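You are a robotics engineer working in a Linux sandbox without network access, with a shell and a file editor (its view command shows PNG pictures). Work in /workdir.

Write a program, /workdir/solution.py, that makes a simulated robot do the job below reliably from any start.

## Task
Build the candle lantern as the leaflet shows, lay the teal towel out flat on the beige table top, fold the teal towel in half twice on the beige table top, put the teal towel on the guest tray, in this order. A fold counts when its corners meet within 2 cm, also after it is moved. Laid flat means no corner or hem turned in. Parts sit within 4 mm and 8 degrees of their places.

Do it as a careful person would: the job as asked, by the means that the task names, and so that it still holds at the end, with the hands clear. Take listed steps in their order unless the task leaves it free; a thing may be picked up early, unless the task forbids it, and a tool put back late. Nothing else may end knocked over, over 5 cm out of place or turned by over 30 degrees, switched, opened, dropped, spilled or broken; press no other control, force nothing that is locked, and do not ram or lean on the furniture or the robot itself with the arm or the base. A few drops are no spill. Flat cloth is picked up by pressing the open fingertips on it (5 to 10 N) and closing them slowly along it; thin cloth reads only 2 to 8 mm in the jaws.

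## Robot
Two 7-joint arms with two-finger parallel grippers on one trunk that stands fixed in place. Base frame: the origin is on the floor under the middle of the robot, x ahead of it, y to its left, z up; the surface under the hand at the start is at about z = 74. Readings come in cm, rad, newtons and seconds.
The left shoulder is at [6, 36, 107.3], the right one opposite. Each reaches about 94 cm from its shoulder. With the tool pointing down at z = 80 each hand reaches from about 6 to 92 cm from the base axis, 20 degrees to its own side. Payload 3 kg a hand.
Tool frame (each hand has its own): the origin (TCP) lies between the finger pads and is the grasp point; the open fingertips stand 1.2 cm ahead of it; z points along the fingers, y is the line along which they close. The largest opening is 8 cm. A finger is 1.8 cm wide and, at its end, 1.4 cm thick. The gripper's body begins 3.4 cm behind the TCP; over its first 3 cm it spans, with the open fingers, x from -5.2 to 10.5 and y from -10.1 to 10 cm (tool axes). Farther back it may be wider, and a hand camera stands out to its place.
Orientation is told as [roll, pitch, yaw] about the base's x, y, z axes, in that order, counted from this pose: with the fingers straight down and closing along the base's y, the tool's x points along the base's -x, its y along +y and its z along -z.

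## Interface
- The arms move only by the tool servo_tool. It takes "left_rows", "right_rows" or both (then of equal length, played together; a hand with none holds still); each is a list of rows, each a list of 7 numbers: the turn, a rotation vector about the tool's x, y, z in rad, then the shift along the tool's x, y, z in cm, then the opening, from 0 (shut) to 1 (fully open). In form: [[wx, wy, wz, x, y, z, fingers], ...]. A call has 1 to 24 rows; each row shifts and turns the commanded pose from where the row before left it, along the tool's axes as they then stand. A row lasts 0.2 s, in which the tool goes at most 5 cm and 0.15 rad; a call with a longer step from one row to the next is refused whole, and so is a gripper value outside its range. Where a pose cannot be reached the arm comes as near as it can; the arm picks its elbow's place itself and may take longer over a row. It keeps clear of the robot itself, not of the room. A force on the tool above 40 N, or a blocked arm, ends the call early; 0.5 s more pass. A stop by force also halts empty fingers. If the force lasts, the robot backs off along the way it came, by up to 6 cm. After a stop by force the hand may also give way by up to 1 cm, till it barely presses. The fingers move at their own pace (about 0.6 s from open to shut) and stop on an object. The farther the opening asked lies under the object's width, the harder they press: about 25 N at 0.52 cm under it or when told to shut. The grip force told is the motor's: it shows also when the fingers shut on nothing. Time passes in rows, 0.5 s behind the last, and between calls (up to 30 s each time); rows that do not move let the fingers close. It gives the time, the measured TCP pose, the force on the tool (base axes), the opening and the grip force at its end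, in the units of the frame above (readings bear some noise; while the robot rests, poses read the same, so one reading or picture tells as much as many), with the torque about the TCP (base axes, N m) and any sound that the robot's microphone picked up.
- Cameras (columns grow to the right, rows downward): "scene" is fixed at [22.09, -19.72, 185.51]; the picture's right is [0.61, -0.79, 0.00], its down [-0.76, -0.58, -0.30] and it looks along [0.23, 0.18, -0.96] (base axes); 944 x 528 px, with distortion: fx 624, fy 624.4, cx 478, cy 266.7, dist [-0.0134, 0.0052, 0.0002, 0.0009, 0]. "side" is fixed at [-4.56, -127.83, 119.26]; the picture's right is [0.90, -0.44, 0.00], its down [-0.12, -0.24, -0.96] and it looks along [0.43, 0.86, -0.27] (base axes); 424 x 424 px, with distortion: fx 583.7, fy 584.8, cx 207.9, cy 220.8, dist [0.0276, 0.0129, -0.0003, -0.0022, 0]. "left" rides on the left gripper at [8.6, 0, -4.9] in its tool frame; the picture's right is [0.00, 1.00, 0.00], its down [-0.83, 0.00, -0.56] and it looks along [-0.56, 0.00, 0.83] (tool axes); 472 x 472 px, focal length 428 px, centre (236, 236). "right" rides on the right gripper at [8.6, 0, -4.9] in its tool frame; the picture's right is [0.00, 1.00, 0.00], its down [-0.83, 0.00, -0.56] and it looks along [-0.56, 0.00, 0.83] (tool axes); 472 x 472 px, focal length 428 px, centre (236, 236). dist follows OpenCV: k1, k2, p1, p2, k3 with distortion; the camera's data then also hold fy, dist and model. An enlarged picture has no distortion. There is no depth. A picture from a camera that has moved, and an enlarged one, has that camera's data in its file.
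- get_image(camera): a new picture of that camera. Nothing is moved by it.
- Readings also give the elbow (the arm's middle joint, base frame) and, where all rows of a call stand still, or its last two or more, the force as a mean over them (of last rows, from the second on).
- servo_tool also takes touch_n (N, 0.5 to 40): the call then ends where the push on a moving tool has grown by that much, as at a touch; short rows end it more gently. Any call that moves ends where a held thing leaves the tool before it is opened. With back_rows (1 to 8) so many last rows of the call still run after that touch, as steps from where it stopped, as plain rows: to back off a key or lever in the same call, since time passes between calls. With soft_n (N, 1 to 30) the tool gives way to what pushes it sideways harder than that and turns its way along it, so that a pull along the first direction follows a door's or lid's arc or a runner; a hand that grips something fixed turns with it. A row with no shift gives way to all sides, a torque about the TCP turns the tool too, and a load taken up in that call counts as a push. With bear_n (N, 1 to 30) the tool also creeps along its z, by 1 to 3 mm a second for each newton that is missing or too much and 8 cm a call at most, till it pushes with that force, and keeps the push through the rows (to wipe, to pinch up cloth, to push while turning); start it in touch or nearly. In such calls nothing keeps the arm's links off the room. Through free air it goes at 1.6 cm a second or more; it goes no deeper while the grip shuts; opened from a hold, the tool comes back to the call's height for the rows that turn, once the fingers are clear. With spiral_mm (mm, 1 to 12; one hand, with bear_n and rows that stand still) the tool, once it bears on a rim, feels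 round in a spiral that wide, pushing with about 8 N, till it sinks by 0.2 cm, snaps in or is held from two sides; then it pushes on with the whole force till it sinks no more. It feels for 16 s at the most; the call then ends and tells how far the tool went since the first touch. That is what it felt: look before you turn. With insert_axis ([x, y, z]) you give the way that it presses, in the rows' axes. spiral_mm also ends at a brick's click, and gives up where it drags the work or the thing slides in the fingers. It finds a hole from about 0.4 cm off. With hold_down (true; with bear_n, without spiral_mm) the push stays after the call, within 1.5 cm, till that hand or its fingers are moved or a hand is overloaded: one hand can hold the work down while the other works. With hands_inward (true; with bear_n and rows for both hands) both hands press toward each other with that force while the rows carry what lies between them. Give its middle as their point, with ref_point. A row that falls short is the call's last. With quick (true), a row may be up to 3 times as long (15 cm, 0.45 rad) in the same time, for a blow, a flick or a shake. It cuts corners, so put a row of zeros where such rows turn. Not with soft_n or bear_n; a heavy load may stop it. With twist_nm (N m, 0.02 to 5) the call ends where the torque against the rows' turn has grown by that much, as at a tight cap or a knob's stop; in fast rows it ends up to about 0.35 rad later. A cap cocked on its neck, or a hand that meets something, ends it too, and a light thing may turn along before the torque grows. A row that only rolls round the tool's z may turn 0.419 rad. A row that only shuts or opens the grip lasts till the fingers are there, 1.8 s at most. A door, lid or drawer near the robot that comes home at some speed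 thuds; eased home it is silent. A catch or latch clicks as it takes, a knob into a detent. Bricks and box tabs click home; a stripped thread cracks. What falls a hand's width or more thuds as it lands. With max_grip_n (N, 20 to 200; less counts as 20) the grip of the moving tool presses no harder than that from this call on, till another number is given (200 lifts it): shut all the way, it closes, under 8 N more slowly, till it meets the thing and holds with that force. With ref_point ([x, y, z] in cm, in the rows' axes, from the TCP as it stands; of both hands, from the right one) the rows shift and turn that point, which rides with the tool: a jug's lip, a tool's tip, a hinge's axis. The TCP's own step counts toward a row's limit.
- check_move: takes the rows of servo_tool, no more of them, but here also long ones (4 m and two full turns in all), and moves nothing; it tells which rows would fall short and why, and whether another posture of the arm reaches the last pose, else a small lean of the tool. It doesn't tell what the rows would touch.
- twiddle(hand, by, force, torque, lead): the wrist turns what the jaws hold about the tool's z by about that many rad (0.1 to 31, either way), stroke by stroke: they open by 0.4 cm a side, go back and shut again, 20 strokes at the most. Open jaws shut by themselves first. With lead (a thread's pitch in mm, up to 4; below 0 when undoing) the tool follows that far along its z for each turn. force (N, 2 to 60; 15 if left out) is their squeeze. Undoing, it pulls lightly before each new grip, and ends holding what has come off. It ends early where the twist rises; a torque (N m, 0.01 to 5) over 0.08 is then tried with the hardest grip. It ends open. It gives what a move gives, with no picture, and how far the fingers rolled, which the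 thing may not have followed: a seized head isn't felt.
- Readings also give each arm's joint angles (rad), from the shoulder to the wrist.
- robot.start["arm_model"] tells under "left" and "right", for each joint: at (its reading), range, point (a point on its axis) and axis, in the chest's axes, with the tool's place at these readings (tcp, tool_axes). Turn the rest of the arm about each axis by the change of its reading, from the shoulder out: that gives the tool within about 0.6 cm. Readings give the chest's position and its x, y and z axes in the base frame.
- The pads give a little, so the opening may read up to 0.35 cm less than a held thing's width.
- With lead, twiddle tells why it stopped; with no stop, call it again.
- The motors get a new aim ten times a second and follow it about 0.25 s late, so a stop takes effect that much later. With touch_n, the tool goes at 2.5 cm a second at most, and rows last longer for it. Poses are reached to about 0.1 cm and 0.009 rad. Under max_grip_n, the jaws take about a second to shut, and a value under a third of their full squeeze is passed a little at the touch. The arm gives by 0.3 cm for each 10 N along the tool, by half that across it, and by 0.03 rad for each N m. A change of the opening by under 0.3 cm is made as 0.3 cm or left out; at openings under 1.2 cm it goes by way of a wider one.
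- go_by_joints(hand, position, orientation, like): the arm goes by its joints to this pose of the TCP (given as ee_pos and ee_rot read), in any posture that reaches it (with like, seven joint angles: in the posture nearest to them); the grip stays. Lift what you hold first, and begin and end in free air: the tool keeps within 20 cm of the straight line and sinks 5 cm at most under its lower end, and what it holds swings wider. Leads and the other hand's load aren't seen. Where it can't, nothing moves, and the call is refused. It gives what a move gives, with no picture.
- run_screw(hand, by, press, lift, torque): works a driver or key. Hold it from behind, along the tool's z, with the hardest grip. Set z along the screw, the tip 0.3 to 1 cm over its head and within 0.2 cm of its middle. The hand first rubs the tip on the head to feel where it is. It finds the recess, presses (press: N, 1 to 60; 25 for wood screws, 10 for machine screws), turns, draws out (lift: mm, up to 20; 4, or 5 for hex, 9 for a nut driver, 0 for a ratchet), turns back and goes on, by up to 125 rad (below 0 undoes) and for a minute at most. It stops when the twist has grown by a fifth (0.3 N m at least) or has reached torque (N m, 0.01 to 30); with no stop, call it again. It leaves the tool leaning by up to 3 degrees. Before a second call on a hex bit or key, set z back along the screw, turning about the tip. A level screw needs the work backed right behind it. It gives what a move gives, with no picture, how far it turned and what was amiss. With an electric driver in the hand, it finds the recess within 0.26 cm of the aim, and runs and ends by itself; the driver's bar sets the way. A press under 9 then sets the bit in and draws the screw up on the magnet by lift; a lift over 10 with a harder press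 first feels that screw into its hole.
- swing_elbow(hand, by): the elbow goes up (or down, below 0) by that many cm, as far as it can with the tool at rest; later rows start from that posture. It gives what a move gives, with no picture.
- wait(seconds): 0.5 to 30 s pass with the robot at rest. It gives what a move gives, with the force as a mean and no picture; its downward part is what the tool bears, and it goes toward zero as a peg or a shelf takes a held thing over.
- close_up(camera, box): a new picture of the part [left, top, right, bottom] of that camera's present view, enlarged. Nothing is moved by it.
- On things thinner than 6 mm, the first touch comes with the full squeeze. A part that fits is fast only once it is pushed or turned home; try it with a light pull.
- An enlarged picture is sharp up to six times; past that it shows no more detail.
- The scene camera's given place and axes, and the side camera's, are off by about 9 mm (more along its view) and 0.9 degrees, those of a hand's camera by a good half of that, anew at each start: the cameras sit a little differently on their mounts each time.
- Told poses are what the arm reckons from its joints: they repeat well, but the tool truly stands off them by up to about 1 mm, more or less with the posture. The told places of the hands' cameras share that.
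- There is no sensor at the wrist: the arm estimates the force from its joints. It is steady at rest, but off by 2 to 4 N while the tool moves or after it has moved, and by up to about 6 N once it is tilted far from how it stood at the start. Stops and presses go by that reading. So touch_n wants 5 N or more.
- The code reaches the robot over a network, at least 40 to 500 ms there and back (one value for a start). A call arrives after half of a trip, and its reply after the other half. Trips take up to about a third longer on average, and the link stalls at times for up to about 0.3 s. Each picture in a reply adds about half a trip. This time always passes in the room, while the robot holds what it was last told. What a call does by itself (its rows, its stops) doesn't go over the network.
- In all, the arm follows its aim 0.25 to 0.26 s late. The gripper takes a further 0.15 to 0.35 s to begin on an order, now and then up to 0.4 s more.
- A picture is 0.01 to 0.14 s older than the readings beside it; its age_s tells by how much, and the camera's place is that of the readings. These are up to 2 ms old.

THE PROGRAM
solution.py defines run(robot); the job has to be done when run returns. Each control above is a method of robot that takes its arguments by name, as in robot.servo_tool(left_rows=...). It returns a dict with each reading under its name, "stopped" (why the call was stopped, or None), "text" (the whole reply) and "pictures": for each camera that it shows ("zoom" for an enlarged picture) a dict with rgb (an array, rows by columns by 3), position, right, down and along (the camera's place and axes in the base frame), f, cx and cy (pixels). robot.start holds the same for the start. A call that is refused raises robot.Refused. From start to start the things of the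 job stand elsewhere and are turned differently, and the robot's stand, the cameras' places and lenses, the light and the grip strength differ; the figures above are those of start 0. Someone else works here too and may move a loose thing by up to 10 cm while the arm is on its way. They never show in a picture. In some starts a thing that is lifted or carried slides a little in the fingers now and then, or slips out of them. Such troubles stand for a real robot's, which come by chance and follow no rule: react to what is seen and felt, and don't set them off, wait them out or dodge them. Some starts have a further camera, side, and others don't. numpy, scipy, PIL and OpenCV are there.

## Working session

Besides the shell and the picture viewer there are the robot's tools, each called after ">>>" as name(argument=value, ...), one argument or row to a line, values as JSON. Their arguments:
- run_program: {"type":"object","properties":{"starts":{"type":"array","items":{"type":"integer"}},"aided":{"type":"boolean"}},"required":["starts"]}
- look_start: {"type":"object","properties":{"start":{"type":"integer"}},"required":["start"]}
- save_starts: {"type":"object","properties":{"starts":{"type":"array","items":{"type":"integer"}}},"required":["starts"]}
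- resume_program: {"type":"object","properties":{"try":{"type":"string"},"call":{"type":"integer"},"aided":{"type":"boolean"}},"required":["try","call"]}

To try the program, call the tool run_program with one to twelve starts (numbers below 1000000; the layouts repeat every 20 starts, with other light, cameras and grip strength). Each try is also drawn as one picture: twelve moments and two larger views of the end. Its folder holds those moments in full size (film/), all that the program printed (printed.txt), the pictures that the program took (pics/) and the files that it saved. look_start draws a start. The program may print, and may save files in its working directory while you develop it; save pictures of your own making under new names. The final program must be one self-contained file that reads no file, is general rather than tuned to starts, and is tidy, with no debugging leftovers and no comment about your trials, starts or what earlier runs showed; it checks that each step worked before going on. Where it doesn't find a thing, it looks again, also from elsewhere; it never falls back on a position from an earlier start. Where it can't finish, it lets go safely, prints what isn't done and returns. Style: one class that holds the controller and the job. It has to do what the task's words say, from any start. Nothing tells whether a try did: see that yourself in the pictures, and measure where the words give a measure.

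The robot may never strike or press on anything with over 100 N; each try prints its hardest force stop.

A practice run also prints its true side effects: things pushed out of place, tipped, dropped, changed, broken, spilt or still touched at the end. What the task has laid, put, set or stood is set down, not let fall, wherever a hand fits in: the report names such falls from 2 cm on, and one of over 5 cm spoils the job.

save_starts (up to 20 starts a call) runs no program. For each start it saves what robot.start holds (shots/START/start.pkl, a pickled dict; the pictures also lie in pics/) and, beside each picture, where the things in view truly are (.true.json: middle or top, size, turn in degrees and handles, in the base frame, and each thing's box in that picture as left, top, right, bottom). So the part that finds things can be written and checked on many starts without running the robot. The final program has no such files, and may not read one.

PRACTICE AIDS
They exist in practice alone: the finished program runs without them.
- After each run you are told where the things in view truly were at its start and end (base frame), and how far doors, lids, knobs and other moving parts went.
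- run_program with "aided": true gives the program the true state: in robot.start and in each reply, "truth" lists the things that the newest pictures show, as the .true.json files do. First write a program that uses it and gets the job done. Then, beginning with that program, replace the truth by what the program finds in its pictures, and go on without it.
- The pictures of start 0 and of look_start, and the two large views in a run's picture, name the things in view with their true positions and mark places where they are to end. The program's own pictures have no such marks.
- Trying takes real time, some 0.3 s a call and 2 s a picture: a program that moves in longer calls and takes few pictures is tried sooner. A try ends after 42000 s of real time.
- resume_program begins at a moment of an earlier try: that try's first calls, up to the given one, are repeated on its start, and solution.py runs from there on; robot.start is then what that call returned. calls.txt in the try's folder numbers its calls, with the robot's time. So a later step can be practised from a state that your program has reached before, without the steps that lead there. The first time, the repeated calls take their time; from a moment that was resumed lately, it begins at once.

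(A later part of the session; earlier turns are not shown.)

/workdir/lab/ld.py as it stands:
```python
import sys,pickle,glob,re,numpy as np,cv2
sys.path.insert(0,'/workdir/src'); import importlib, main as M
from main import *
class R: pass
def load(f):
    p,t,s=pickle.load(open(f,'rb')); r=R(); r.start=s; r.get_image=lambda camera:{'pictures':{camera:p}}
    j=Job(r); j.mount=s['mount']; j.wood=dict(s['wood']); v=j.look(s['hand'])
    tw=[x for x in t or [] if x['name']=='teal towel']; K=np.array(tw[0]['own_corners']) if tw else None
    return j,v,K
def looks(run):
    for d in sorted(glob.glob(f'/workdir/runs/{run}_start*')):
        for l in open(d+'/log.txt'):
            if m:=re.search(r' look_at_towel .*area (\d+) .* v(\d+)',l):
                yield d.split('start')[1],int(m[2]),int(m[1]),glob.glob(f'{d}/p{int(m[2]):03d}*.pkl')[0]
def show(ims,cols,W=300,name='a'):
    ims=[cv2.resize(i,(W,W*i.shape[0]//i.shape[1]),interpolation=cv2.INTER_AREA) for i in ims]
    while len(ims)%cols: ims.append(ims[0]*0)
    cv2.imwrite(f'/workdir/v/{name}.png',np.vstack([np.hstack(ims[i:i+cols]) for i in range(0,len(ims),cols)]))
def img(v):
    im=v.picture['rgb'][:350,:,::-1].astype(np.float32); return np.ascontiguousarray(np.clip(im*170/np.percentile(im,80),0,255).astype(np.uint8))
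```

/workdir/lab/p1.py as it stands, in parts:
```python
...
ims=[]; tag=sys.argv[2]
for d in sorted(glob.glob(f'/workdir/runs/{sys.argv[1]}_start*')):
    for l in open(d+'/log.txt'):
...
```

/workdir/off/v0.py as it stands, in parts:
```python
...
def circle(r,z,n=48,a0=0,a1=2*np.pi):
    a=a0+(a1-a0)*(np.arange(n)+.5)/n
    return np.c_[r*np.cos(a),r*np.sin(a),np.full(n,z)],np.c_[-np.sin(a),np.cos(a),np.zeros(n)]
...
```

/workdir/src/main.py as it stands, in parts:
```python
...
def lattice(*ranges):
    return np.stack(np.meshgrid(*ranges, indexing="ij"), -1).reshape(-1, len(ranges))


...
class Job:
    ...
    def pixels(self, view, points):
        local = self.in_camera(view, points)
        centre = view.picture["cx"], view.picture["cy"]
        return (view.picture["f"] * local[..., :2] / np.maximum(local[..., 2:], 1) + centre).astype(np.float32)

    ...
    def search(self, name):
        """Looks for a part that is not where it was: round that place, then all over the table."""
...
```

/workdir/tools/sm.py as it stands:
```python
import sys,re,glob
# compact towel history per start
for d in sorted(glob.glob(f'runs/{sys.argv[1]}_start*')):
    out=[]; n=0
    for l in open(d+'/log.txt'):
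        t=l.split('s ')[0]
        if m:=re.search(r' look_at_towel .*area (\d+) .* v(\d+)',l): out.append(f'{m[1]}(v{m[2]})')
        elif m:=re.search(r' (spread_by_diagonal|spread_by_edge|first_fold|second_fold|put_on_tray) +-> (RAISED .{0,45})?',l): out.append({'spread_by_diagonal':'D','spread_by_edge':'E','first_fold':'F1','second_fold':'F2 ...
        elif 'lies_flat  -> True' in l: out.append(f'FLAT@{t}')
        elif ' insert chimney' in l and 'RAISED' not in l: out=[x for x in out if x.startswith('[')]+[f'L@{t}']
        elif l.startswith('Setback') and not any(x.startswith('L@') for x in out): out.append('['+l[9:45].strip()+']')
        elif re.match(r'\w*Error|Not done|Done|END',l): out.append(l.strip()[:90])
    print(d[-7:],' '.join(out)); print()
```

```bash
cd /workdir; python3 tools/sm.py 042 | cut -c1-330; cat runs/042_start99/log.txt | cut -c1-220 | tail -30
```

```text
start80 L@202 353(v38) D 558(v47) D!stopped in row 14 (right hand): the held thin! 290(v49) D TimeoutError: cap END 533.3 real 3383

start81 L@213 353(v39) D 682(v47) D 671(v51) E 1284(v52) FLAT@492 676(v53) F1 662(v55) 354(v56) F2 END 690.1 real 3633

start83 L@225 365(v42) D 603(v52) E 1268(v53) FLAT@454 686(v54) F1 690(v56) F2!stopped in row 6 (left hand): the force on th! RuntimeError: stopped in row 6 (left hand): the force on the tool passed its limit at 40 N END 570.3 real 2743

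start84 L@217 370(v39) D 738(v44) E 1200(v45) E!stopped in row 8 (left hand): the force on th! 1205(v46) E!stopped in row 8 (left hand): the force on th! 1206(v47) D 709(v51) E 1217(v52) E TimeoutError: cap END 548.9 real 2730

start86 L@237 347(v41) D 615(v45) D 700(v49) E 1290(v50) FLAT@433 678(v51) F1 663(v53) 349(v54) F2 END 625.3 real 3031

start88 L@187 364(v37) D 750(v46) E 1294(v47) FLAT@408 672(v48) F1 664(v50) 359(v51) F2 END 622.5 real 3375

start89 L@298 360(v39) D 619(v47) D 625(v51) E TimeoutError: cap END 631.3 real 3483

start91 [the candle is no longer where it was] L@236 362(v45) D 798(v54) E 1271(v55) FLAT@458 668(v56) F1 670(v58) 362(v59) F2 END 662.9 real 3455

start92 L@210 372(v41) D 785(v49) D 573(v57) D TimeoutError: cap END 540.5 real 3390

start94 [the cup is no longer where it was] L@243 386(v46) D 543(v53) E 427(v55) E!the towel lies out of reach! 428(v57) D TimeoutError: cap END 573.7 real 3106

start96 [stopped in row 6 (right hand): the h] [the cup is no longer where it was] [the cup is no longer where it was] L@282 369(v58) D!the towel lies out of reach! 453(v62) D 375(v72) D TimeoutError: cap END 612.5 real 3442

start99 RuntimeError: the tray's pocket was not found END 78.7 real 194

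4s #3  find_tray  -> v1 (middle=[50.30 -43.10] length=33.20 width=21.20 axis=[1.00 -0.00])T[50.4, -43.5, 75.1] tilt 0 yaw -90.0
4s #4  find_edges  -> None near 28.2 wall 56.4 T[63.4, -9.0, 74.0]
12s #12  part_views  -> (v3 v4 v5 v6) 
12s #12  find_edges  -> None near 28.4 wall 56.6 T[63.4, -9.0, 74.0]
15s #14  find_leaflet 0.6 -> None (foot=[68.40 2.00] back=[0.98 -0.21])T[77.7, -0.1, 87.3] tilt 0 yaw -102.0
15s #14  find_parts  -> {cup:[56.10 22.00 74.00] can:[41.40 37.00 74.00] chi:[40.20 22.90 74.00]} T[56.5, 21.8, 75.1] T[41.8, 36.8, 76.7] T[40.5, 22.6, 78.2]
31s #24  calibrate right -> False [0.000 0.000 0.000 0.000 0.000 0.000]
37s #26  find_tray  -> v13 (middle=[50.10 -43.30] length=33.20 width=21.20 axis=[1.00 -0.00])T[50.4, -43.5, 75.1] tilt 0 yaw -90.0
52s #36  calibrate right -> False [0.000 0.000 0.000 0.000 0.000 0.000]
58s #38  find_tray  -> v19 (middle=[50.10 -43.30] length=33.20 width=21.20 axis=[1.00 -0.00])T[50.4, -43.5, 75.1] tilt 0 yaw -90.0
73s #48  calibrate right -> False [0.000 0.000 0.000 0.000 0.000 0.000]
79s #50  find_tray  -> v25 (middle=[50.10 -43.30] length=33.20 width=21.20 axis=[1.00 0.00])T[50.4, -43.5, 75.1] tilt 0 yaw -90.0
79s #50 survey  -> RAISED the tray's pocket was not found 
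Traceback (most recent call last):
  File "solution.py", line 1228, in run
    try: _job(j)
         ~~~~^^^
  File "solution.py", line 1293, in _job
    j.build_lantern(); _CAP=j.state['t']+330
    ~~~~~~~~~~~~~~~^^
  File "solution.py", line 655, in build_lantern
    self.survey()
    ~~~~~~~~~~~^^
  File "solution.py", line 1181, in w
    r=fn(self,*a,**k); out=_f(r);
  File "solution.py", line 488, in survey
    raise RuntimeError("the tray's pocket was not found")
RuntimeError: the tray's pocket was not found
END 78.7 real 194
```

```bash
cd /workdir; cat > tools/st.py <<'E'
import sys,glob,json,numpy as np
np.set_printoptions(precision=1,suppress=True,floatmode='fixed',linewidth=220,sign=' ')
for run in sys.argv[1:]:
 for d in sorted(glob.glob(f'runs/{run}_start*')):
    ph=''
    for l in open(d+'/log.txt'):
        if 'STROKE FAILED' in l: print('   ',l[:120].strip())
        if not l.startswith('DATA'): continue
        r=json.loads(l[5:]); L=np.array(r['K'])[r['O']]
        def st(L):
            if ph=='h': return f"n{(L[1]-L[0])[:2]} f{(L[2]-L[3])[:2]}"
            D=max(np.linalg.norm((a-b)[:2]) for a in L for b in L); return f"L2{(L[1]-L[0])[:2]} L3{(L[2]-L[0])[:2]} L4{(L[3]-L[0])[:2]} z{L[:,2]} D{D:.1f}"
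        if r['tag']=='flat': print(d[5:],{k:v for k,v in r.items() if k not in('K','O','tag','top')}); continue
        if r['tag']!='stroke':
            ph='h' if 'half' in r['tag'] else 'p'; print('  ',r['tag'],st(L),'top',r['top'],'v',r['v']); continue
        A,B=np.array(r['A']),np.array(r['B'])
        print(f"     {r['name']:7s} s{np.array(r['shift'])} h{r['h']:.2f} z{r['z']:.2f}{'!' if r['hit'] else ' '} fz{r['f0'][2]:4.0f}{r['f1'][2]:4.0f} |",*[f"{x}" for x in (L-A)[:,:2]],'->',st(L),r['top'])
E
python3 tools/st.py 042
```

```text
042_start81 {'t': 492.4, 'v': 52, 'psi': -0.17, 'near': 0.69, 'far': -0.02, 'margin': 4.6, 'end': 5.09, 'apex': 10.29, 'gape': 4.2, 'extra': 0.6, 'drift': 0.0}
   half n[-0.8  0.5] f[-1.0  0.7] top 1.9 v 53
     dragyn  s[ 0.0 -2.0] h1.00 z1.08  fz   2   1 | [ 0.0 -1.0] [ 0.0 -0.9] [-0.3  0.1] [-0.3  0.2] -> n[-0.7  0.5] f[-1.0  0.6] 1.9
     dragyn  s[ 0.0 -2.0] h1.20 z1.23  fz   1   0 | [ 0.0  0.0] [ 0.0  0.0] [ 0.0  0.0] [ 0.0  0.0] -> n[-0.7  0.5] f[-1.0  0.6] 1.9
     hemn    s[ 0.0 -2.9] h0.62 z0.56  fz   2   0 | [-0.1 -0.1] [ 0.0 -0.4] [ 0.0  0.0] [ 0.0  0.0] -> n[-0.6  0.2] f[-1.0  0.6] 1.9
     rollf   s[ 0.0 -2.2] h1.75 z1.78  fz   0   0 | [ 0.0  0.0] [ 0.0  0.0] [ 0.0  0.0] [ 0.0  0.0] -> n[-0.6  0.2] f[-1.0  0.6] 1.8
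     dragx   s[-1.3  0.0] h1.20 z1.25  fz   2  -0 | [-0.2  0.1] [-0.1  0.0] [ 0.0  0.0] [ 0.0  0.0] -> n[-0.6  0.1] f[-1.0  0.6] 1.8
     hemf    s[ 0.0 -2.6] h0.82 z0.84  fz   1   1 | [ 0.1  0.0] [ 0.0  0.1] [ 0.0 -0.2] [ 0.0 -0.1] -> n[-0.7  0.2] f[-1.0  0.5] 1.8
     side    s[-1.9  0.0] h0.82 z0.78  fz   1   0 | [ 0.0  0.0] [ 0.0  0.0] [-0.1  0.0] [ 0.0  0.0] -> n[-0.7  0.2] f[-1.1  0.5] 1.8
     hemf    s[ 0.0 -2.5] h0.72 z0.70  fz   0   0 | [ 0.0  0.0] [ 0.0  0.0] [ 0.0  0.0] [ 0.0  0.0] -> n[-0.7  0.2] f[-1.1  0.5] 1.8
   half2 n[-0.7  0.2] f[-1.1  0.5] top 1.8 v 55
   packet L2[-0.7  0.2] L3[-1.6  0.4] L4[ 0.7  0.0] z[ 0.3  0.8  1.8  2.8] D2.3 top 3.5 v 56
     hard    s[-2.0  0.3] h1.70 z1.79  fz   2   3 | [-2.0  0.2] [-2.0  0.1] [-2.1 -0.1] [-2.1  0.2] -> L2[-0.7  0.1] L3[-1.5  0.1] L4[ 0.7  0.0] z[ 0.3  0.8  1.7  2.6] D2.2 3.5
     drag    s[ 0.0  2.0] h2.40 z2.38  fz   0  -0 | [ 0.0  0.0] [ 0.0  0.0] [ 0.0  0.0] [ 0.0  0.0] -> L2[-0.7  0.1] L3[-1.5  0.1] L4[ 0.7  0.0] z[ 0.3  0.8  1.7  2.6] D2.2 3.5
     drag    s[ 0.0  2.0] h2.25 z2.28  fz   1   1 | [ 0.0  0.0] [ 0.0  0.0] [ 0.0  0.0] [ 0.1  0.0] -> L2[-0.7  0.2] L3[-1.5  0.1] L4[ 0.7  0.0] z[ 0.3  0.8  1.7  2.6] D2.2 3.5
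     iny     s[ 0.0 -2.5] h0.70 z0.67  fz   1   1 | [-0.1 -0.4] [-0.1 -0.3] [-0.2 -0.5] [-0.1 -0.2] -> L2[-0.7  0.3] L3[-1.6  0.0] L4[ 0.7  0.2] z[ 0.3  0.8  1.7  2.4] D2.3 3.5
     drag    s[-2.0 -0.2] h2.25 z2.32  fz   1   1 | [-0.1 -0.1] [-0.1 -0.1] [-0.2  0.0] [-0.1  0.0] -> L2[-0.7  0.3] L3[-1.6  0.1] L4[ 0.7  0.3] z[ 0.3  0.8  1.7  2.4] D2.3 3.5
     inx     s[ 2.5  0.0] h1.00 z1.02  fz   2  -0 | [ 0.1  0.2] [ 0.1  0.0] [ 0.3  0.0] [ 0.0  0.0] -> L2[-0.7  0.1] L3[-1.4 -0.1] L4[ 0.6  0.1] z[ 0.3  0.8  1.5  2.5] D2.0 3.5
     iron    s[ 0.0 -0.3] h1.70 z1.72  fz   2   1 | [ 0.0  0.0] [ 0.0  0.0] [ 0.0  0.0] [ 0.0  0.0] -> L2[-0.7  0.1] L3[-1.4 -0.1] L4[ 0.7  0.2] z[ 0.3  0.8  1.5  2.4] D2.1 3.5
     nose    s[-2.0  1.5] h2.70 z2.66  fz   1   1 | [ 0.0  0.0] [ 0.0  0.0] [ 0.0  0.0] [ 0.0  0.0] -> L2[-0.7  0.1] L3[-1.4 -0.1] L4[ 0.7  0.2] z[ 0.3  0.8  1.5  2.4] D2.1 3.5
     spine   s[ 0.0  2.5] h2.80 z2.85  fz   1   0 | [ 0.0  0.0] [ 0.0  0.0] [ 0.0  0.0] [ 0.0  0.0] -> L2[-0.7  0.1] L3[-1.4 -0.1] L4[ 0.7  0.2] z[ 0.3  0.8  1.5  2.4] D2.1 3.1
   packet2 L2[-0.7  0.1] L3[-1.4 -0.1] L4[ 0.7  0.2] z[ 0.3  0.8  1.5  2.4] D2.1 top 3.1 v 59
042_start83 {'t': 453.7, 'v': 53, 'psi': -0.2, 'near': 0.66, 'far': -0.29, 'margin': 4.6, 'end': 4.46, 'apex': 10.61, 'gape': 3.2, 'extra': 1.73, 'drift': 0.0}
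   half n[-2.6 -2.7] f[-0.2  2.5] top 2.1 v 54
     hemf    s[ 0.0 -3.6] h0.72 z0.78  fz   1   1 | [ 0.0  0.1] [ 0.1  0.1] [-0.1 -0.1] [ 1.8  1.6] -> n[-2.5 -2.7] f[-2.1  0.8] 2.1
     rollf   s[ 0.0 -2.4] h1.75 z1.79  fz   1   2 | [ 0.0  0.0] [ 0.0  0.0] [ 0.0  0.0] [ 0.0  0.0] -> n[-2.5 -2.7] f[-2.1  0.8] 2.1
     side    s[ 2.7  0.0] h0.82 z0.88  fz   1   1 | [ 0.0  0.0] [ 0.2 -0.1] [ 0.0  0.0] [ 0.0  0.0] -> n[-2.3 -2.8] f[-2.1  0.8] 2.1
     rollf   s[ 0.0 -2.4] h1.75 z1.74  fz   1   1 | [ 0.0  0.0] [ 0.0  0.0] [ 0.0  0.0] [ 0.0  0.0] -> n[-2.3 -2.8] f[-2.1  0.8] 2.1
     rollf   s[ 0.0 -2.4] h1.50 z1.45  fz   1   0 | [ 0.0  0.0] [ 0.0  0.0] [ 0.0  0.0] [ 0.0  0.0] -> n[-2.3 -2.8] f[-2.1  0.8] 2.1
     rolln   s[ 0.0  3.2] h1.75 z1.76  fz   2   1 | [ 0.4  0.8] [ 0.3  0.9] [ 0.1  0.0] [ 0.1  0.0] -> n[-2.4 -2.7] f[-2.1  0.8] 2.1
     dragx   s[ 1.9  0.0] h1.00 z1.03  fz   2   2 | [ 1.5  1.0] [ 1.4  1.2] [ 1.9 -0.2] [ 1.9 -0.4] -> n[-2.5 -2.5] f[-2.1  1.0] 2.1
     rollf   s[ 0.0 -2.6] h1.75 z1.74  fz   2   1 | [ 0.0  0.0] [ 0.0  0.0] [ 0.0  0.0] [ 0.0  0.0] -> n[-2.5 -2.5] f[-2.1  1.0] 2.1
   half2 n[-2.5 -2.5] f[-2.1  1.0] top 2.1 v 56
   packet L2[-2.5 -2.5] L3[27.1 -3.1] L4[29.2 -4.1] z[ 0.3  0.3  0.9  0.3] D31.7 top 2.1 v 56
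042_start86 {'t': 433.4, 'v': 50, 'psi': -0.2, 'near': 0.73, 'far': -0.1, 'margin': 4.6, 'end': 4.98, 'apex': 10.07, 'gape': 4.2, 'extra': 2.02, 'drift': 0.0}
   half n[-1.4 -0.4] f[-1.6  1.1] top 1.9 v 51
     hemf    s[ 0.0 -3.1] h0.62 z0.63  fz   2   0 | [ 0.0  0.0] [ 0.0  0.0] [ 0.0 -0.1] [-0.1  0.0] -> n[-1.4 -0.4] f[-1.5  1.0] 1.9
     dragyf  s[ 0.0 -2.1] h0.85 z0.91  fz   1   0 | [ 0.4  0.0] [ 0.3  0.1] [ 0.0 -1.0] [ 0.1 -1.0] -> n[-1.5 -0.3] f[-1.5  1.0] 1.8
     hemf    s[ 0.0 -3.0] h0.82 z0.83  fz   2  -0 | [ 0.0  0.0] [ 0.0  0.0] [ 0.0  0.0] [-0.2  0.1] -> n[-1.5 -0.3] f[-1.3  0.9] 1.8
     hemf    s[ 0.0 -2.9] h0.62 z0.57  fz   1  -0 | [ 0.0  0.0] [ 0.0  0.0] [ 0.1  0.0] [ 0.0 -0.2] -> n[-1.5 -0.3] f[-1.2  1.1] 1.8
     dragyf  s[ 0.0 -2.2] h0.85 z0.93  fz   2   2 | [ 0.5  0.1] [ 0.5  0.2] [ 0.4 -1.4] [ 0.3 -1.4] -> n[-1.5 -0.2] f[-1.2  1.2] 1.8
     hemf    s[ 0.0 -3.2] h0.62 z0.58  fz   2  -1 | [ 0.0  0.0] [ 0.0  0.0] [ 0.0 -0.1] [ 0.0  0.0] -> n[-1.5 -0.2] f[-1.2  1.1] 1.8
     dragyf  s[ 0.0 -2.2] h1.00 z1.10  fz   1   1 | [ 0.4  0.1] [ 0.4  0.1] [ 0.3 -1.0] [ 0.3 -0.9] -> n[-1.5 -0.2] f[-1.1  1.1] 1.8
     hemf    s[ 0.0 -3.1] h0.62 z0.60  fz   1   2 | [ 0.0  0.0] [ 0.0  0.0] [ 0.1 -0.1] [ 0.1 -0.3] -> n[-1.5 -0.2] f[-1.1  1.3] 1.8
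   half2 n[-1.5 -0.2] f[-1.1  1.3] top 1.8 v 53
   packet L2[-1.3 -0.1] L3[-1.6 -0.4] L4[-0.6 -1.5] z[ 0.3  0.7  1.5  2.7] D1.6 top 3.7 v 54
     drag    s[ 0.0  2.0] h2.40 z2.45  fz   3   2 | [ 0.0  0.0] [ 0.0  0.0] [ 0.0  0.0] [ 0.0  0.0] -> L2[-1.3 -0.1] L3[-1.6 -0.4] L4[-0.6 -1.5] z[ 0.3  0.7  1.5  2.7] D1.6 3.7
     spine   s[ 0.0  2.5] h2.80 z2.87  fz   0   1 | [ 0.0  0.0] [ 0.0  0.0] [ 0.0  0.0] [ 0.0  0.0] -> L2[-1.3 -0.1] L3[-1.6 -0.4] L4[-0.6 -1.5] z[ 0.3  0.7  1.5  2.7] D1.6 3.7
     drag    s[ 0.0  2.0] h2.25 z2.32  fz   1   1 | [ 0.0  0.0] [ 0.0  0.0] [-0.1  0.0] [ 0.0  0.0] -> L2[-1.3 -0.1] L3[-1.7 -0.4] L4[-0.6 -1.5] z[ 0.3  0.7  1.5  2.7] D1.7 3.7
     iron    s[ 0.0 -0.3] h1.70 z1.70  fz   3   2 | [ 0.0  0.0] [ 0.0  0.0] [ 0.1  0.0] [ 0.0  0.0] -> L2[-1.3 -0.1] L3[-1.6 -0.4] L4[-0.6 -1.5] z[ 0.3  0.7  1.5  2.7] D1.6 3.7
     drag    s[-1.4  1.5] h2.10 z2.11  fz   2   2 | [-0.6  0.4] [-0.6  0.4] [-0.6  0.3] [-0.7  0.7] -> L2[-1.2 -0.2] L3[-1.6 -0.5] L4[-0.7 -1.3] z[ 0.3  0.7  1.4  2.6] D1.7 3.6
     iny     s[ 0.0 -2.5] h1.25 z1.21  fz   2   1 | [-0.1 -0.2] [-0.1 -0.1] [-0.1 -0.5] [ 0.1 -0.1] -> L2[-1.2 -0.1] L3[-1.6 -0.8] L4[-0.5 -1.2] z[ 0.3  0.7  1.5  2.6] D1.8 3.6
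     hard    s[-1.9  0.7] h1.70 z1.76  fz   5   4 | [-1.9  0.6] [-1.9  0.5] [-2.0  0.6] [-1.9  0.5] -> L2[-1.2 -0.3] L3[-1.6 -0.9] L4[-0.5 -1.4] z[ 0.3  0.7  1.5  2.6] D1.8 3.5
     inx     s[ 2.5  0.0] h0.70 z0.66  fz   2   1 | [ 0.2  0.0] [ 0.4 -0.1] [ 0.4  0.1] [ 0.1  0.1] -> L2[-1.0 -0.4] L3[-1.4 -0.8] L4[-0.6 -1.3] z[ 0.3  0.6  1.4  2.8] D1.6 3.5
     nose    s[-2.0  1.5] h2.30 z2.32  fz   0   1 | [ 0.0  0.0] [ 0.0  0.0] [ 0.0  0.0] [ 0.0  0.0] -> L2[-1.0 -0.4] L3[-1.4 -0.8] L4[-0.6 -1.3] z[ 0.3  0.6  1.4  2.8] D1.6 3.5
   packet2 L2[-1.0 -0.4] L3[-1.4 -0.8] L4[-0.6 -1.3] z[ 0.3  0.6  1.4  2.8] D1.6 top 3.5 v 57
042_start88 {'t': 408.2, 'v': 47, 'psi': -0.1, 'near': 0.73, 'far': -0.16, 'margin': 4.6, 'end': 4.63, 'apex': 10.01, 'gape': 3.2, 'extra': 1.75, 'drift': 0.0}
   half n[-0.3 -0.3] f[-0.7  1.1] top 2.2 v 48
     hemf    s[ 0.0 -3.1] h0.62 z0.62  fz   2   1 | [ 0.0  0.0] [ 0.0  0.0] [-0.1 -0.2] [-0.1 -0.1] -> n[-0.3 -0.3] f[-0.7  1.0] 2.1
     dragx   s[-1.6  0.0] h1.00 z1.07  fz   1   2 | [-1.6 -0.2] [-1.6 -0.2] [-1.6  1.0] [-1.5  1.0] -> n[-0.3 -0.3] f[-0.8  1.0] 2.2
     rollf   s[ 0.0 -2.6] h1.25 z1.29  fz   2   2 | [ 0.0  0.0] [ 0.0  0.0] [ 0.0  0.0] [ 0.0  0.0] -> n[-0.3 -0.3] f[-0.8  1.0] 1.7
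     side    s[-2.2  0.0] h0.62 z0.60  fz   0   0 | [ 0.0  0.0] [ 0.0  0.0] [-0.4  0.1] [-0.8  0.0] -> n[-0.3 -0.3] f[-0.4  1.1] 1.8
     rollf   s[ 0.0 -2.7] h1.75 z1.74  fz   2   1 | [ 0.0  0.0] [ 0.0  0.0] [ 0.0  0.0] [ 0.0  0.0] -> n[-0.3 -0.3] f[-0.4  1.1] 1.8
     dragx   s[-1.8  0.0] h1.20 z1.27  fz   2   1 | [-0.1 -0.1] [-0.1 -0.1] [ 0.0  0.0] [ 0.0  0.0] -> n[-0.3 -0.3] f[-0.4  1.1] 1.8
     rollf   s[ 0.0 -2.7] h1.75 z1.81  fz   0   2 | [ 0.0  0.0] [ 0.0  0.0] [ 0.0  0.0] [ 0.0  0.0] -> n[-0.3 -0.3] f[-0.4  1.1] 1.8
     hemf    s[ 0.0 -3.1] h0.82 z0.80  fz   1   1 | [ 0.0  0.0] [ 0.0  0.0] [ 0.0 -0.1] [ 0.2 -0.1] -> n[-0.3 -0.3] f[-0.6  1.1] 1.8
   half2 n[-0.3 -0.3] f[-0.6  1.1] top 1.8 v 50
   packet L2[-0.4 -0.3] L3[-2.0 -2.4] L4[ 0.8 -2.8] z[ 0.3  1.1  1.4  3.6] D3.1 top 3.6 v 51
     drag    s[-2.0  0.3] h2.25 z2.23  fz   1  -0 | [-0.1  0.0] [-0.1  0.0] [ 0.0  0.0] [-0.2  0.1] -> L2[-0.4 -0.3] L3[-1.9 -2.4] L4[ 0.4 -2.8] z[ 0.3  1.1  1.4  3.2] D3.1 3.5
     inx     s[ 2.5  0.0] h0.70 z0.62  fz   2   1 | [ 0.1  0.0] [ 0.1 -0.1] [ 0.1  0.0] [ 0.1  0.1] -> L2[-0.4 -0.4] L3[-1.9 -2.4] L4[ 0.4 -2.7] z[ 0.3  1.1  1.1  3.2] D3.1 3.5
     drag    s[ 0.0  2.0] h2.10 z2.12  fz   3   0 | [ 0.1  0.2] [ 0.1  0.3] [ 0.1  0.3] [ 0.2  0.4] -> L2[-0.4 -0.3] L3[-1.9 -2.3] L4[ 0.4 -2.6] z[ 0.3  1.1  1.1  3.2] D3.0 3.6
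     nose    s[-2.5  0.0] h2.30 z2.37  fz   2   1 | [-1.9 -1.0] [-1.8 -1.0] [-1.6 -1.2] [-1.6 -1.0] -> L2[-0.4 -0.4] L3[-1.6 -2.5] L4[ 0.7 -2.6] z[ 0.3  1.1  1.1  3.1] D3.0 3.6
     spine   s[ 0.0  2.5] h2.80 z2.79  fz   1   2 | [ 0.0  0.0] [ 0.0  0.0] [ 0.0  0.0] [ 0.0  0.0] -> L2[-0.4 -0.4] L3[-1.6 -2.5] L4[ 0.7 -2.6] z[ 0.3  1.1  1.1  3.1] D3.0 3.1
     iny     s[ 0.0 -2.5] h0.70 z0.87  fz   5   6 | [-0.2 -0.5] [-0.1 -0.4] [-0.1 -0.5] [ 0.0 -0.3] -> L2[-0.3 -0.3] L3[-1.5 -2.4] L4[ 0.8 -2.3] z[ 0.3  1.0  1.0  3.2] D2.8 3.2
     drag    s[-2.0  0.0] h2.25 z2.28  fz   1   2 | [-0.1  0.1] [-0.2  0.0] [-0.1  0.0] [-0.1  0.2] -> L2[-0.4 -0.4] L3[-1.6 -2.5] L4[ 0.7 -2.3] z[ 0.3  1.0  1.0  3.1] D3.0 3.1
     iron    s[ 0.0 -0.3] h1.70 z1.70  fz   3   2 | [ 0.0  0.0] [ 0.0  0.0] [ 0.0  0.0] [ 0.0  0.0] -> L2[-0.4 -0.4] L3[-1.5 -2.4] L4[ 0.8 -2.2] z[ 0.3  1.0  1.1  3.1] D2.8 3.1
     hard    s[-2.0 -0.2] h1.70 z1.81  fz   4   3 | [-2.1 -0.4] [-2.2 -0.4] [-2.1 -0.5] [-2.0 -0.2] -> L2[-0.4 -0.4] L3[-1.5 -2.5] L4[ 0.9 -2.2] z[ 0.3  1.0  1.1  3.2] D2.9 3.2
   packet2 L2[-0.4 -0.4] L3[-1.5 -2.5] L4[ 0.9 -2.2] z[ 0.3  1.0  1.1  3.2] D2.9 top 3.2 v 54
042_start91 {'t': 457.7, 'v': 55, 'psi': -0.15, 'near': 0.66, 'far': -0.09, 'margin': 4.6, 'end': 4.37, 'apex': 10.19, 'gape': 4.2, 'extra': 1.33, 'drift': 0.0}
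   half n[-0.6  0.8] f[-1.1  1.5] top 2.2 v 56
     dragyn  s[ 0.0 -2.3] h1.10 z1.13  fz  -0   0 | [ 0.0 -0.7] [ 0.0 -0.7] [-0.4  0.2] [-0.4  0.2] -> n[-0.6  0.8] f[-1.1  1.5] 2.2
     dragx   s[-1.2  0.0] h1.10 z1.08  fz   0  -1 | [-0.7  0.0] [-0.8 -0.1] [-0.4  0.2] [-0.4  0.3] -> n[-0.7  0.7] f[-1.1  1.4] 2.2
     rolln   s[ 0.0 -2.7] h1.25 z1.27  fz   1  -1 | [ 0.0  0.0] [ 0.0  0.0] [ 0.0  0.0] [ 0.0  0.0] -> n[-0.7  0.7] f[-1.1  1.4] 2.2
     hemf    s[ 0.0 -3.4] h0.62 z0.60  fz   0  -0 | [ 0.1  0.0] [ 0.1  0.1] [ 0.2  0.0] [-0.3  0.0] -> n[-0.7  0.8] f[-0.6  1.4] 2.2
     hemf    s[ 0.0 -3.4] h0.82 z0.74  fz  -1   1 | [ 0.0  0.0] [ 0.0  0.0] [ 0.0 -0.1] [ 0.1 -0.1] -> n[-0.7  0.8] f[-0.7  1.4] 2.2
     dragx   s[-1.4  0.0] h0.85 z0.96  fz   1   2 | [-1.3 -0.2] [-1.3 -0.2] [-1.4  0.9] [-1.3  0.9] -> n[-0.7  0.8] f[-0.8  1.4] 2.2
     rollf   s[ 0.0 -3.0] h1.50 z1.53  fz  -1  -1 | [ 0.1  0.0] [ 0.1  0.0] [ 0.1 -0.2] [ 0.0 -0.1] -> n[-0.7  0.8] f[-0.7  1.3] 2.0
     dragyn  s[ 0.0 -2.3] h1.10 z1.11  fz   1  -1 | [ 0.0 -0.8] [-0.1 -0.8] [-0.4  0.2] [-0.4  0.2] -> n[-0.7  0.8] f[-0.7  1.3] 2.0
   half2 n[-0.7  0.8] f[-0.7  1.3] top 2.0 v 58
   packet L2[-0.7  0.8] L3[-2.1 -0.2] L4[ 0.4 -1.3] z[ 0.3  0.8  1.7  2.8] D2.7 top 4.1 v 59
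     drag    s[-1.8  0.8] h2.25 z2.34  fz  -0  -1 | [-0.1  0.0] [ 0.0  0.0] [ 0.0  0.1] [-0.1  0.0] -> L2[-0.6  0.8] L3[-2.0 -0.1] L4[ 0.3 -1.2] z[ 0.3  0.8  1.7  2.7] D2.5 4.1
     spine   s[ 0.0  2.5] h2.40 z2.42  fz  -2  -1 | [ 0.0  0.0] [ 0.0  0.0] [ 0.0  0.0] [ 0.0  0.0] -> L2[-0.6  0.8] L3[-2.0 -0.1] L4[ 0.3 -1.2] z[ 0.3  0.8  1.7  2.7] D2.5 4.1
     iron    s[ 0.0 -0.3] h1.70 z1.75  fz  -0   0 | [ 0.0  0.0] [ 0.0  0.0] [ 0.0  0.1] [ 0.0  0.0] -> L2[-0.7  0.8] L3[-2.0 -0.1] L4[ 0.4 -1.1] z[ 0.3  0.8  1.7  2.7] D2.6 4.1
     drag    s[-1.9  0.8] h2.40 z2.49  fz  -1  -1 | [ 0.0  0.0] [ 0.0  0.0] [ 0.0  0.0] [ 0.0  0.0] -> L2[-0.7  0.8] L3[-2.0 -0.1] L4[ 0.4 -1.1] z[ 0.3  0.8  1.7  2.7] D2.6 4.1
     inx     s[ 2.5  0.0] h1.25 z1.23  fz   0  -1 | [ 0.0  0.0] [ 0.0  0.0] [ 0.5 -0.2] [ 0.1  0.1] -> L2[-0.7  0.8] L3[-1.5 -0.3] L4[ 0.5 -1.0] z[ 0.3  0.8  1.8  2.7] D2.2 4.1
     iny     s[ 0.0 -2.5] h0.70 z0.75  fz  -0  -0 | [-0.2 -1.1] [-0.3 -0.8] [-0.5 -0.7] [-0.2 -0.4] -> L2[-0.8  1.1] L3[-1.7  0.2] L4[ 0.5 -0.3] z[ 0.3  0.5  2.0  2.7] D2.3 4.1
     nose    s[-2.5  0.0] h2.70 z2.69  fz  -1  -0 | [ 0.0  0.0] [ 0.0  0.0] [ 0.0  0.0] [ 0.0  0.0] -> L2[-0.8  1.1] L3[-1.7  0.2] L4[ 0.5 -0.3] z[ 0.3  0.5  2.0  2.7] D2.3 4.1
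     hard    s[-1.9  0.4] h1.70 z1.78  fz   1   2 | [-2.0  0.4] [-2.0  0.3] [-2.2  0.4] [-1.9  0.4] -> L2[-0.8  1.1] L3[-1.7  0.1] L4[ 0.6 -0.3] z[ 0.3  0.5  1.8  2.7] D2.3 3.9
     drag    s[-2.0  0.0] h2.25 z2.24  fz   0  -1 | [ 0.0  0.0] [ 0.0  0.0] [-0.1  0.0] [ 0.1  0.0] -> L2[-0.8  1.1] L3[-1.7  0.1] L4[ 0.6 -0.3] z[ 0.3  0.5  1.8  2.7] D2.3 3.9
   packet2 L2[-0.8  1.1] L3[-1.7  0.1] L4[ 0.6 -0.3] z[ 0.3  0.5  1.8  2.7] D2.3 top 3.9 v 62
```

```bash
cd /workdir; cat tools/dd.py; python3 tools/dd.py 042 | cut -c1-250
```

```text
import sys,re,glob,numpy as np
np.set_printoptions(precision=0,suppress=True)
def vs(s): return [np.array(v.split(),float) for v in re.findall(r'\[([-\d. ]+)\]',s)]
for d in sorted(glob.glob(f'runs/{sys.argv[1]}_start*')):
    L=open(d+'/log.txt').read().split('\n')
    for i,l in enumerate(L):
        if m:=re.search(r'(\d+)s .* look_at_towel .*area (\d+) .* v(\d+)',l): t0=int(m[1]); a0=m[2]; v0=m[3]; i0=i
        if ' spread_by_diagonal  -> ' in l and '-> ?' not in l:
            nxt=next((re.search(r'area (\d+)',x)[1] for x in L[i:] if 'look_at_towel' in x and 'area' in x),'?'); s=f"{d[-2:]} v{v0} {a0}->{nxt} {int(l.split('s')[0])-t0}s:"; miss=0; last=None
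            for x in L[i0:i]:
                if ' pinch ' in x:
                    if '-> ()' in x: last=x
                    else: miss+=1
                if m:=re.search(r' take_tip (\w+) -> (\S+)',x):
                    if last is None or m[2]=='RAISED': s+=' X'; continue
                    a,b=last.split('|'); K=vs(a)[-4:]; h=re.search(m[1][0].upper()+r'\[([-\d. ]+)\] g(\S+)',b)
                    if len(K)<4 or not h: s+=' ?'; continue
                    p=np.array(h[1].split(),float)-[0,0,74]; ds=[np.linalg.norm(k-p) for k in K]; k=int(np.argmin(ds))
                    s+=f" {m[1][0].upper()}{'m'*miss}(c{k} {ds[k]:.0f} g{h[2]})"; miss=0
                if m:=re.search(r' stretch \S+ -> (\S+)',x): s+=f' ={m[1][:4]}'
            print(s,'RAISED' if 'RAISED' in l else '')
80 v38 353->558 166s: R(c2 4 g0.64) L(c0 3 g1.22) =37.9 R(c2 8 g0.64) =38.4 L(c0 4 g0.67) =40.4 
80 v47 558->290 26s: R(c3 3 g0.45) RAISED
81 v39 353->682 148s: R(c2 5 g0.43) L(c0 3 g0.6) =46.6 R(c3 5 g0.84) =42.2 L(c0 3 g0.6) =42.8 
81 v47 682->671 69s: L(c1 3 g0.62) R(c3 3 g0.6) =53.8 
83 v42 365->603 179s: Rmmm(c2 5 g0.65) Lm(c0 8 g0.65) =44.1 R(c2 1 g0.7) =45.3 
84 v39 370->738 85s: Rm(c2 4 g0.64) L(c0 4 g0.46) =51.9 
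84 v47 1206->709 76s: R(c2 3 g0.24) L(c0 1 g0.73) =50.6 
86 v41 347->615 62s: R(c2 5 g0.7) L(c0 3 g0.45) =50.0 
86 v45 615->700 76s: L(c1 2 g0.45) R(c3 4 g0.84) =49.9 
88 v37 364->750 167s: R(c2 4 g0.54) L(c0 5 g0.54) =42.9 Rm(c2 5 g0.61) =44.7 L(c1 3 g0.82) =43.1 
89 v39 360->619 163s: R(c2 4 g0.83) L(c0 4 g0.48) =41.2 R(c2 5 g0.82) =43.1 L(c0 4 g0.65) =45.1 
89 v47 619->625 91s: L(c1 3 g0.46) R(c3 3 g0.42) =52.6 
91 v45 362->798 168s: R(c2 5 g0.5) L(c0 5 g0.71) =38.5 R(c3 3 g0.78) =35.5 L(c1 7 g0.62) =41.4 
92 v41 372->785 146s: R(c2 4 g0.45) L(c0 3 g1.1) =43.3 R(c2 3 g0.73) =42.2 L(c0 2 g0.74) =45.9 
92 v49 785->573 159s: L(c1 3 g0.45) R(c3 4 g0.61) =43.5 L(c1 3 g0.45) =40.4 R(c3 3 g0.75) =43.2 
94 v46 386->543 106s: R(c3 8 g0.63) L(c2 3 g0.22) =30.8 R(c0 3 g0.67) =45.6 
96 v58 369->453 22s: X RAISED
96 v62 453->375 206s: L(c1 5 g0.71) R(c3 4 g0.41) =44.0 L(c1 7 g0.76) =44.4 R(c2 5 g0.92) =35.3 L(c0 4 g0.9) =38.4 
```

```bash
cd /workdir; awk '/^2[0-9][0-9]s|^3[0-9][0-9]s|^   [!SE]/' runs/042_start80/log.txt | cut -c1-250 | tail -42
```

```text
202s #118   sight_ring right -> ([63.90 -48.54 83.35] v37) 
202s #118  seated chimney -> True 
202s #118 insert chimney 0.1 -> None T[64.0, -48.5, 79.2] tilt 0 yaw -112.0T[50.5, -48.5, 75.1] tilt 0 yaw -90.0 | R[66.5 -48.5 96.4] g8.0 f[-1 -1 -3]
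206s #120 look_at_towel  -> towel(area 353 24.4x22.0 at [51.8 -12.3] ax [0.30 0.95] tips [52 0]109 [60 -22]109 [39 -17]115 [57 -24]115 [48 -2]122 [40 -21]129 [43 -5]130) v38 T [43.2 -10.2 0.3] [52.0 0.3 1.0] [60.7 -22.1 0.3] [38.8 -16.4 1.2] open 0.2
206s #120 lies_flat  -> False 
206s #120 long_edge  -> None 
225s #126   pinch 5.0 -> () [43.2 -10.2 0.3] [52.0 0.3 1.0] [59.7 -21.4 0.3] [39.8 -17.4 1.1] open 0.28 | R[57.5 -20.6 77.3] g0.64 f[1 0 -3]
225s #126  take_tip right -> 1.57 
235s #131  trail right -> (point=[47.20 -3.40] inward=[-0.07 -1.00] angle=116.98) 
252s #137   pinch 6.0 -> () [47.3 -3.5 3.1] [52.2 -4.2 0.3] [47.5 -29.5 19.3] [43.9 -24.7 0.3] open 0.23 | L[47.0 -6.3 77.3] g1.22 f[-2 -1 -2] R[47.0 -27.0 95.9] g0.64 f[1 -1 -2]
252s #137  take_tip left -> 0.00 
258s #139  stretch 27.8 -> 37.96  | L[52.9 19.0 108.0] g0.9 f[-0 -4 -1] R[52.9 -19.0 108.0] g0.67 f[0 2 -0]
263s #141  release 5.0 -> None [52.7 22.0 39.6] [55.5 21.1 34.0] [53.1 21.1 0.6] [48.4 26.8 3.1] open 0.09 | L[52.9 19.1 114.0] g0.9 f[1 -1 -0] R[53.0 -13.1 100.2] g5.02 f[1 -2 -1]
275s #147  trail left -> (point=[54.60 2.20] inward=[-0.24 0.97] angle=138.11) 
291s #153   pinch 6.0 -> () [44.7 27.0 21.5] [45.0 28.5 15.8] [49.8 11.8 0.3] [47.9 11.3 0.3] open 0.22 | L[47.1 27.0 96.1] g0.83 f[0 -1 -1] R[53.6 5.0 77.1] g0.64 f[0 0 -2]
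291s #153  take_tip right -> 0.00 
299s #156  stretch 29.8 -> 38.43  | L[53.0 19.2 107.9] g0.83 f[1 -5 1] R[52.9 -19.2 108.0] g0.61 f[1 4 -2]
308s #158  release 5.0 -> None [50.1 -25.7 4.4] [55.7 -30.9 7.1] [51.1 -22.2 29.6] [46.5 -17.8 30.2] open 0.13 | L[53.0 13.3 100.2] g4.96 f[1 -2 -0] R[52.9 -19.3 114.0] g0.61 f[1 -2 -4]
332s #170  trail right -> (point=[48.80 8.40] inward=[0.49 -0.87] angle=114.72) 
351s #176   pinch 6.0 -> () [48.2 8.7 3.9] [47.8 -4.2 0.3] [41.8 -27.0 0.3] [45.6 -18.0 3.2] open 0.26 | L[50.3 5.8 77.2] g0.67 f[-0 -1 0] R[47.2 -27.1 83.1] g0.58 f[1 -2 -2]
351s #176  take_tip left -> 0.00 
359s #179  stretch 33.6 -> 40.47  | L[53.1 20.2 108.0] g0.64 f[-1 -2 0] R[53.1 -20.2 108.0] g0.58 f[0 2 -1]
366s #182  spread 36.5 25.5 5.0 -> None [33.7 21.8 3.1] [41.6 16.3 0.3] [43.8 -21.2 0.5] [41.4 -17.7 0.3] open 0.38 | L[34.3 18.3 76.5] g0.64 f[2 -2 1] R[34.4 -18.2 76.7] g0.61 f[3 -1 5]
370s #183  release  -> None [32.8 22.0 1.6] [41.9 16.3 0.3] [43.8 -23.5 0.5] [41.8 -18.8 0.3] open 0.44 | L[34.3 18.3 76.6] g4.03 f[0 -1 2] R[34.3 -18.2 76.7] g3.97 f[3 0 -0]
372s #184 spread_by_diagonal  -> None 
382s #189 look_at_towel  -> towel(area 558 45.3x16.9 at [39.4 -1.1] ax [0.04 1.00] tips [32 22]75 [30 -21]87 [43 -24]107 [44 16]138 [40 19]150) v47 T [32.0 21.8 1.4] [41.9 16.3 0.3] [43.8 -24.0 0.5] [41.8 -19.2 0.3] open 0.44
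382s #189 lies_flat  -> False 
382s #189 long_edge  -> None 
   !! #197 stopped in row 14 (right hand): the held thing left the tool; the commanded pose is now the measured one
```

```bash
cd /workdir/lab; cat > g1.py <<'E'
from ld import *
# pictures just before each successful take_tip pinch, rectified round the grip
def vs(s): return [np.array(v.split(),float) for v in re.findall(r'\[([-\d. ]+)\]',s)]
ims=[]; which=sys.argv[2]
for d in sorted(glob.glob(f'/workdir/runs/{sys.argv[1]}_start*')):
    L=open(d+'/log.txt').read().split('\n'); P=[(pickle.load(open(f,'rb'))[2]['t'],f) for f in sorted(glob.glob(d+'/p*take_tip*.pkl'))]; n=0; last=None
    for i,l in enumerate(L):
        if 'look_at_towel' in l: n=0
        if ' pinch ' in l and '-> ()' in l: last=l
        if (m:=re.search(r'(\d+)s .* take_tip (\w+) -> (-?\d)',l)) and last:
            n+=1
            if (which=='first')!=(n==1): continue
            f=[f for t,f in P if t<int(m[1])][-1]; j,v,K=load(f); h=re.search(m[2][0].upper()+r'\[([-\d. ]+)\] g(\S+)',last.split('|')[1]); c=np.array(h[1].split(),float)
            sp=next((re.search(r'-> (\S+)',x)[1][:4] for x in L[i:] if ' stretch ' in x),'?')
            px=j.pixels(v,lattice(c[0]+np.linspace(9,-9,240),c[1]+np.linspace(9,-9,240),[74.7])).reshape(240,240,2)
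            im=cv2.remap(v.picture['rgb'][...,::-1].copy(),px,None,cv2.INTER_CUBIC).astype(np.float32); im=np.clip((im-10)*200/(np.percentile(im,85)-10),0,255).astype(np.uint8)
            for k,q in enumerate(K):
                e=((px-j.pixels(v,q))**2).sum(-1); q=np.unravel_index(e.argmin(),e.shape)
                if e.min()<9: cv2.putText(im,str(k),(int(q[1])-4,int(q[0])+4),0,.45,(0,0,255),2)
            cv2.circle(im,(120,120),3,(255,255,255),-1); cv2.putText(im,f"{d[-2:]} n{n} g{h[2]} s{sp}",(5,16),0,.5,(0,0,0),2); ims.append(im)
print(len(ims)); show(ims[:28],7,240)
E
python3 g1.py 042 first
```

```text
20
```

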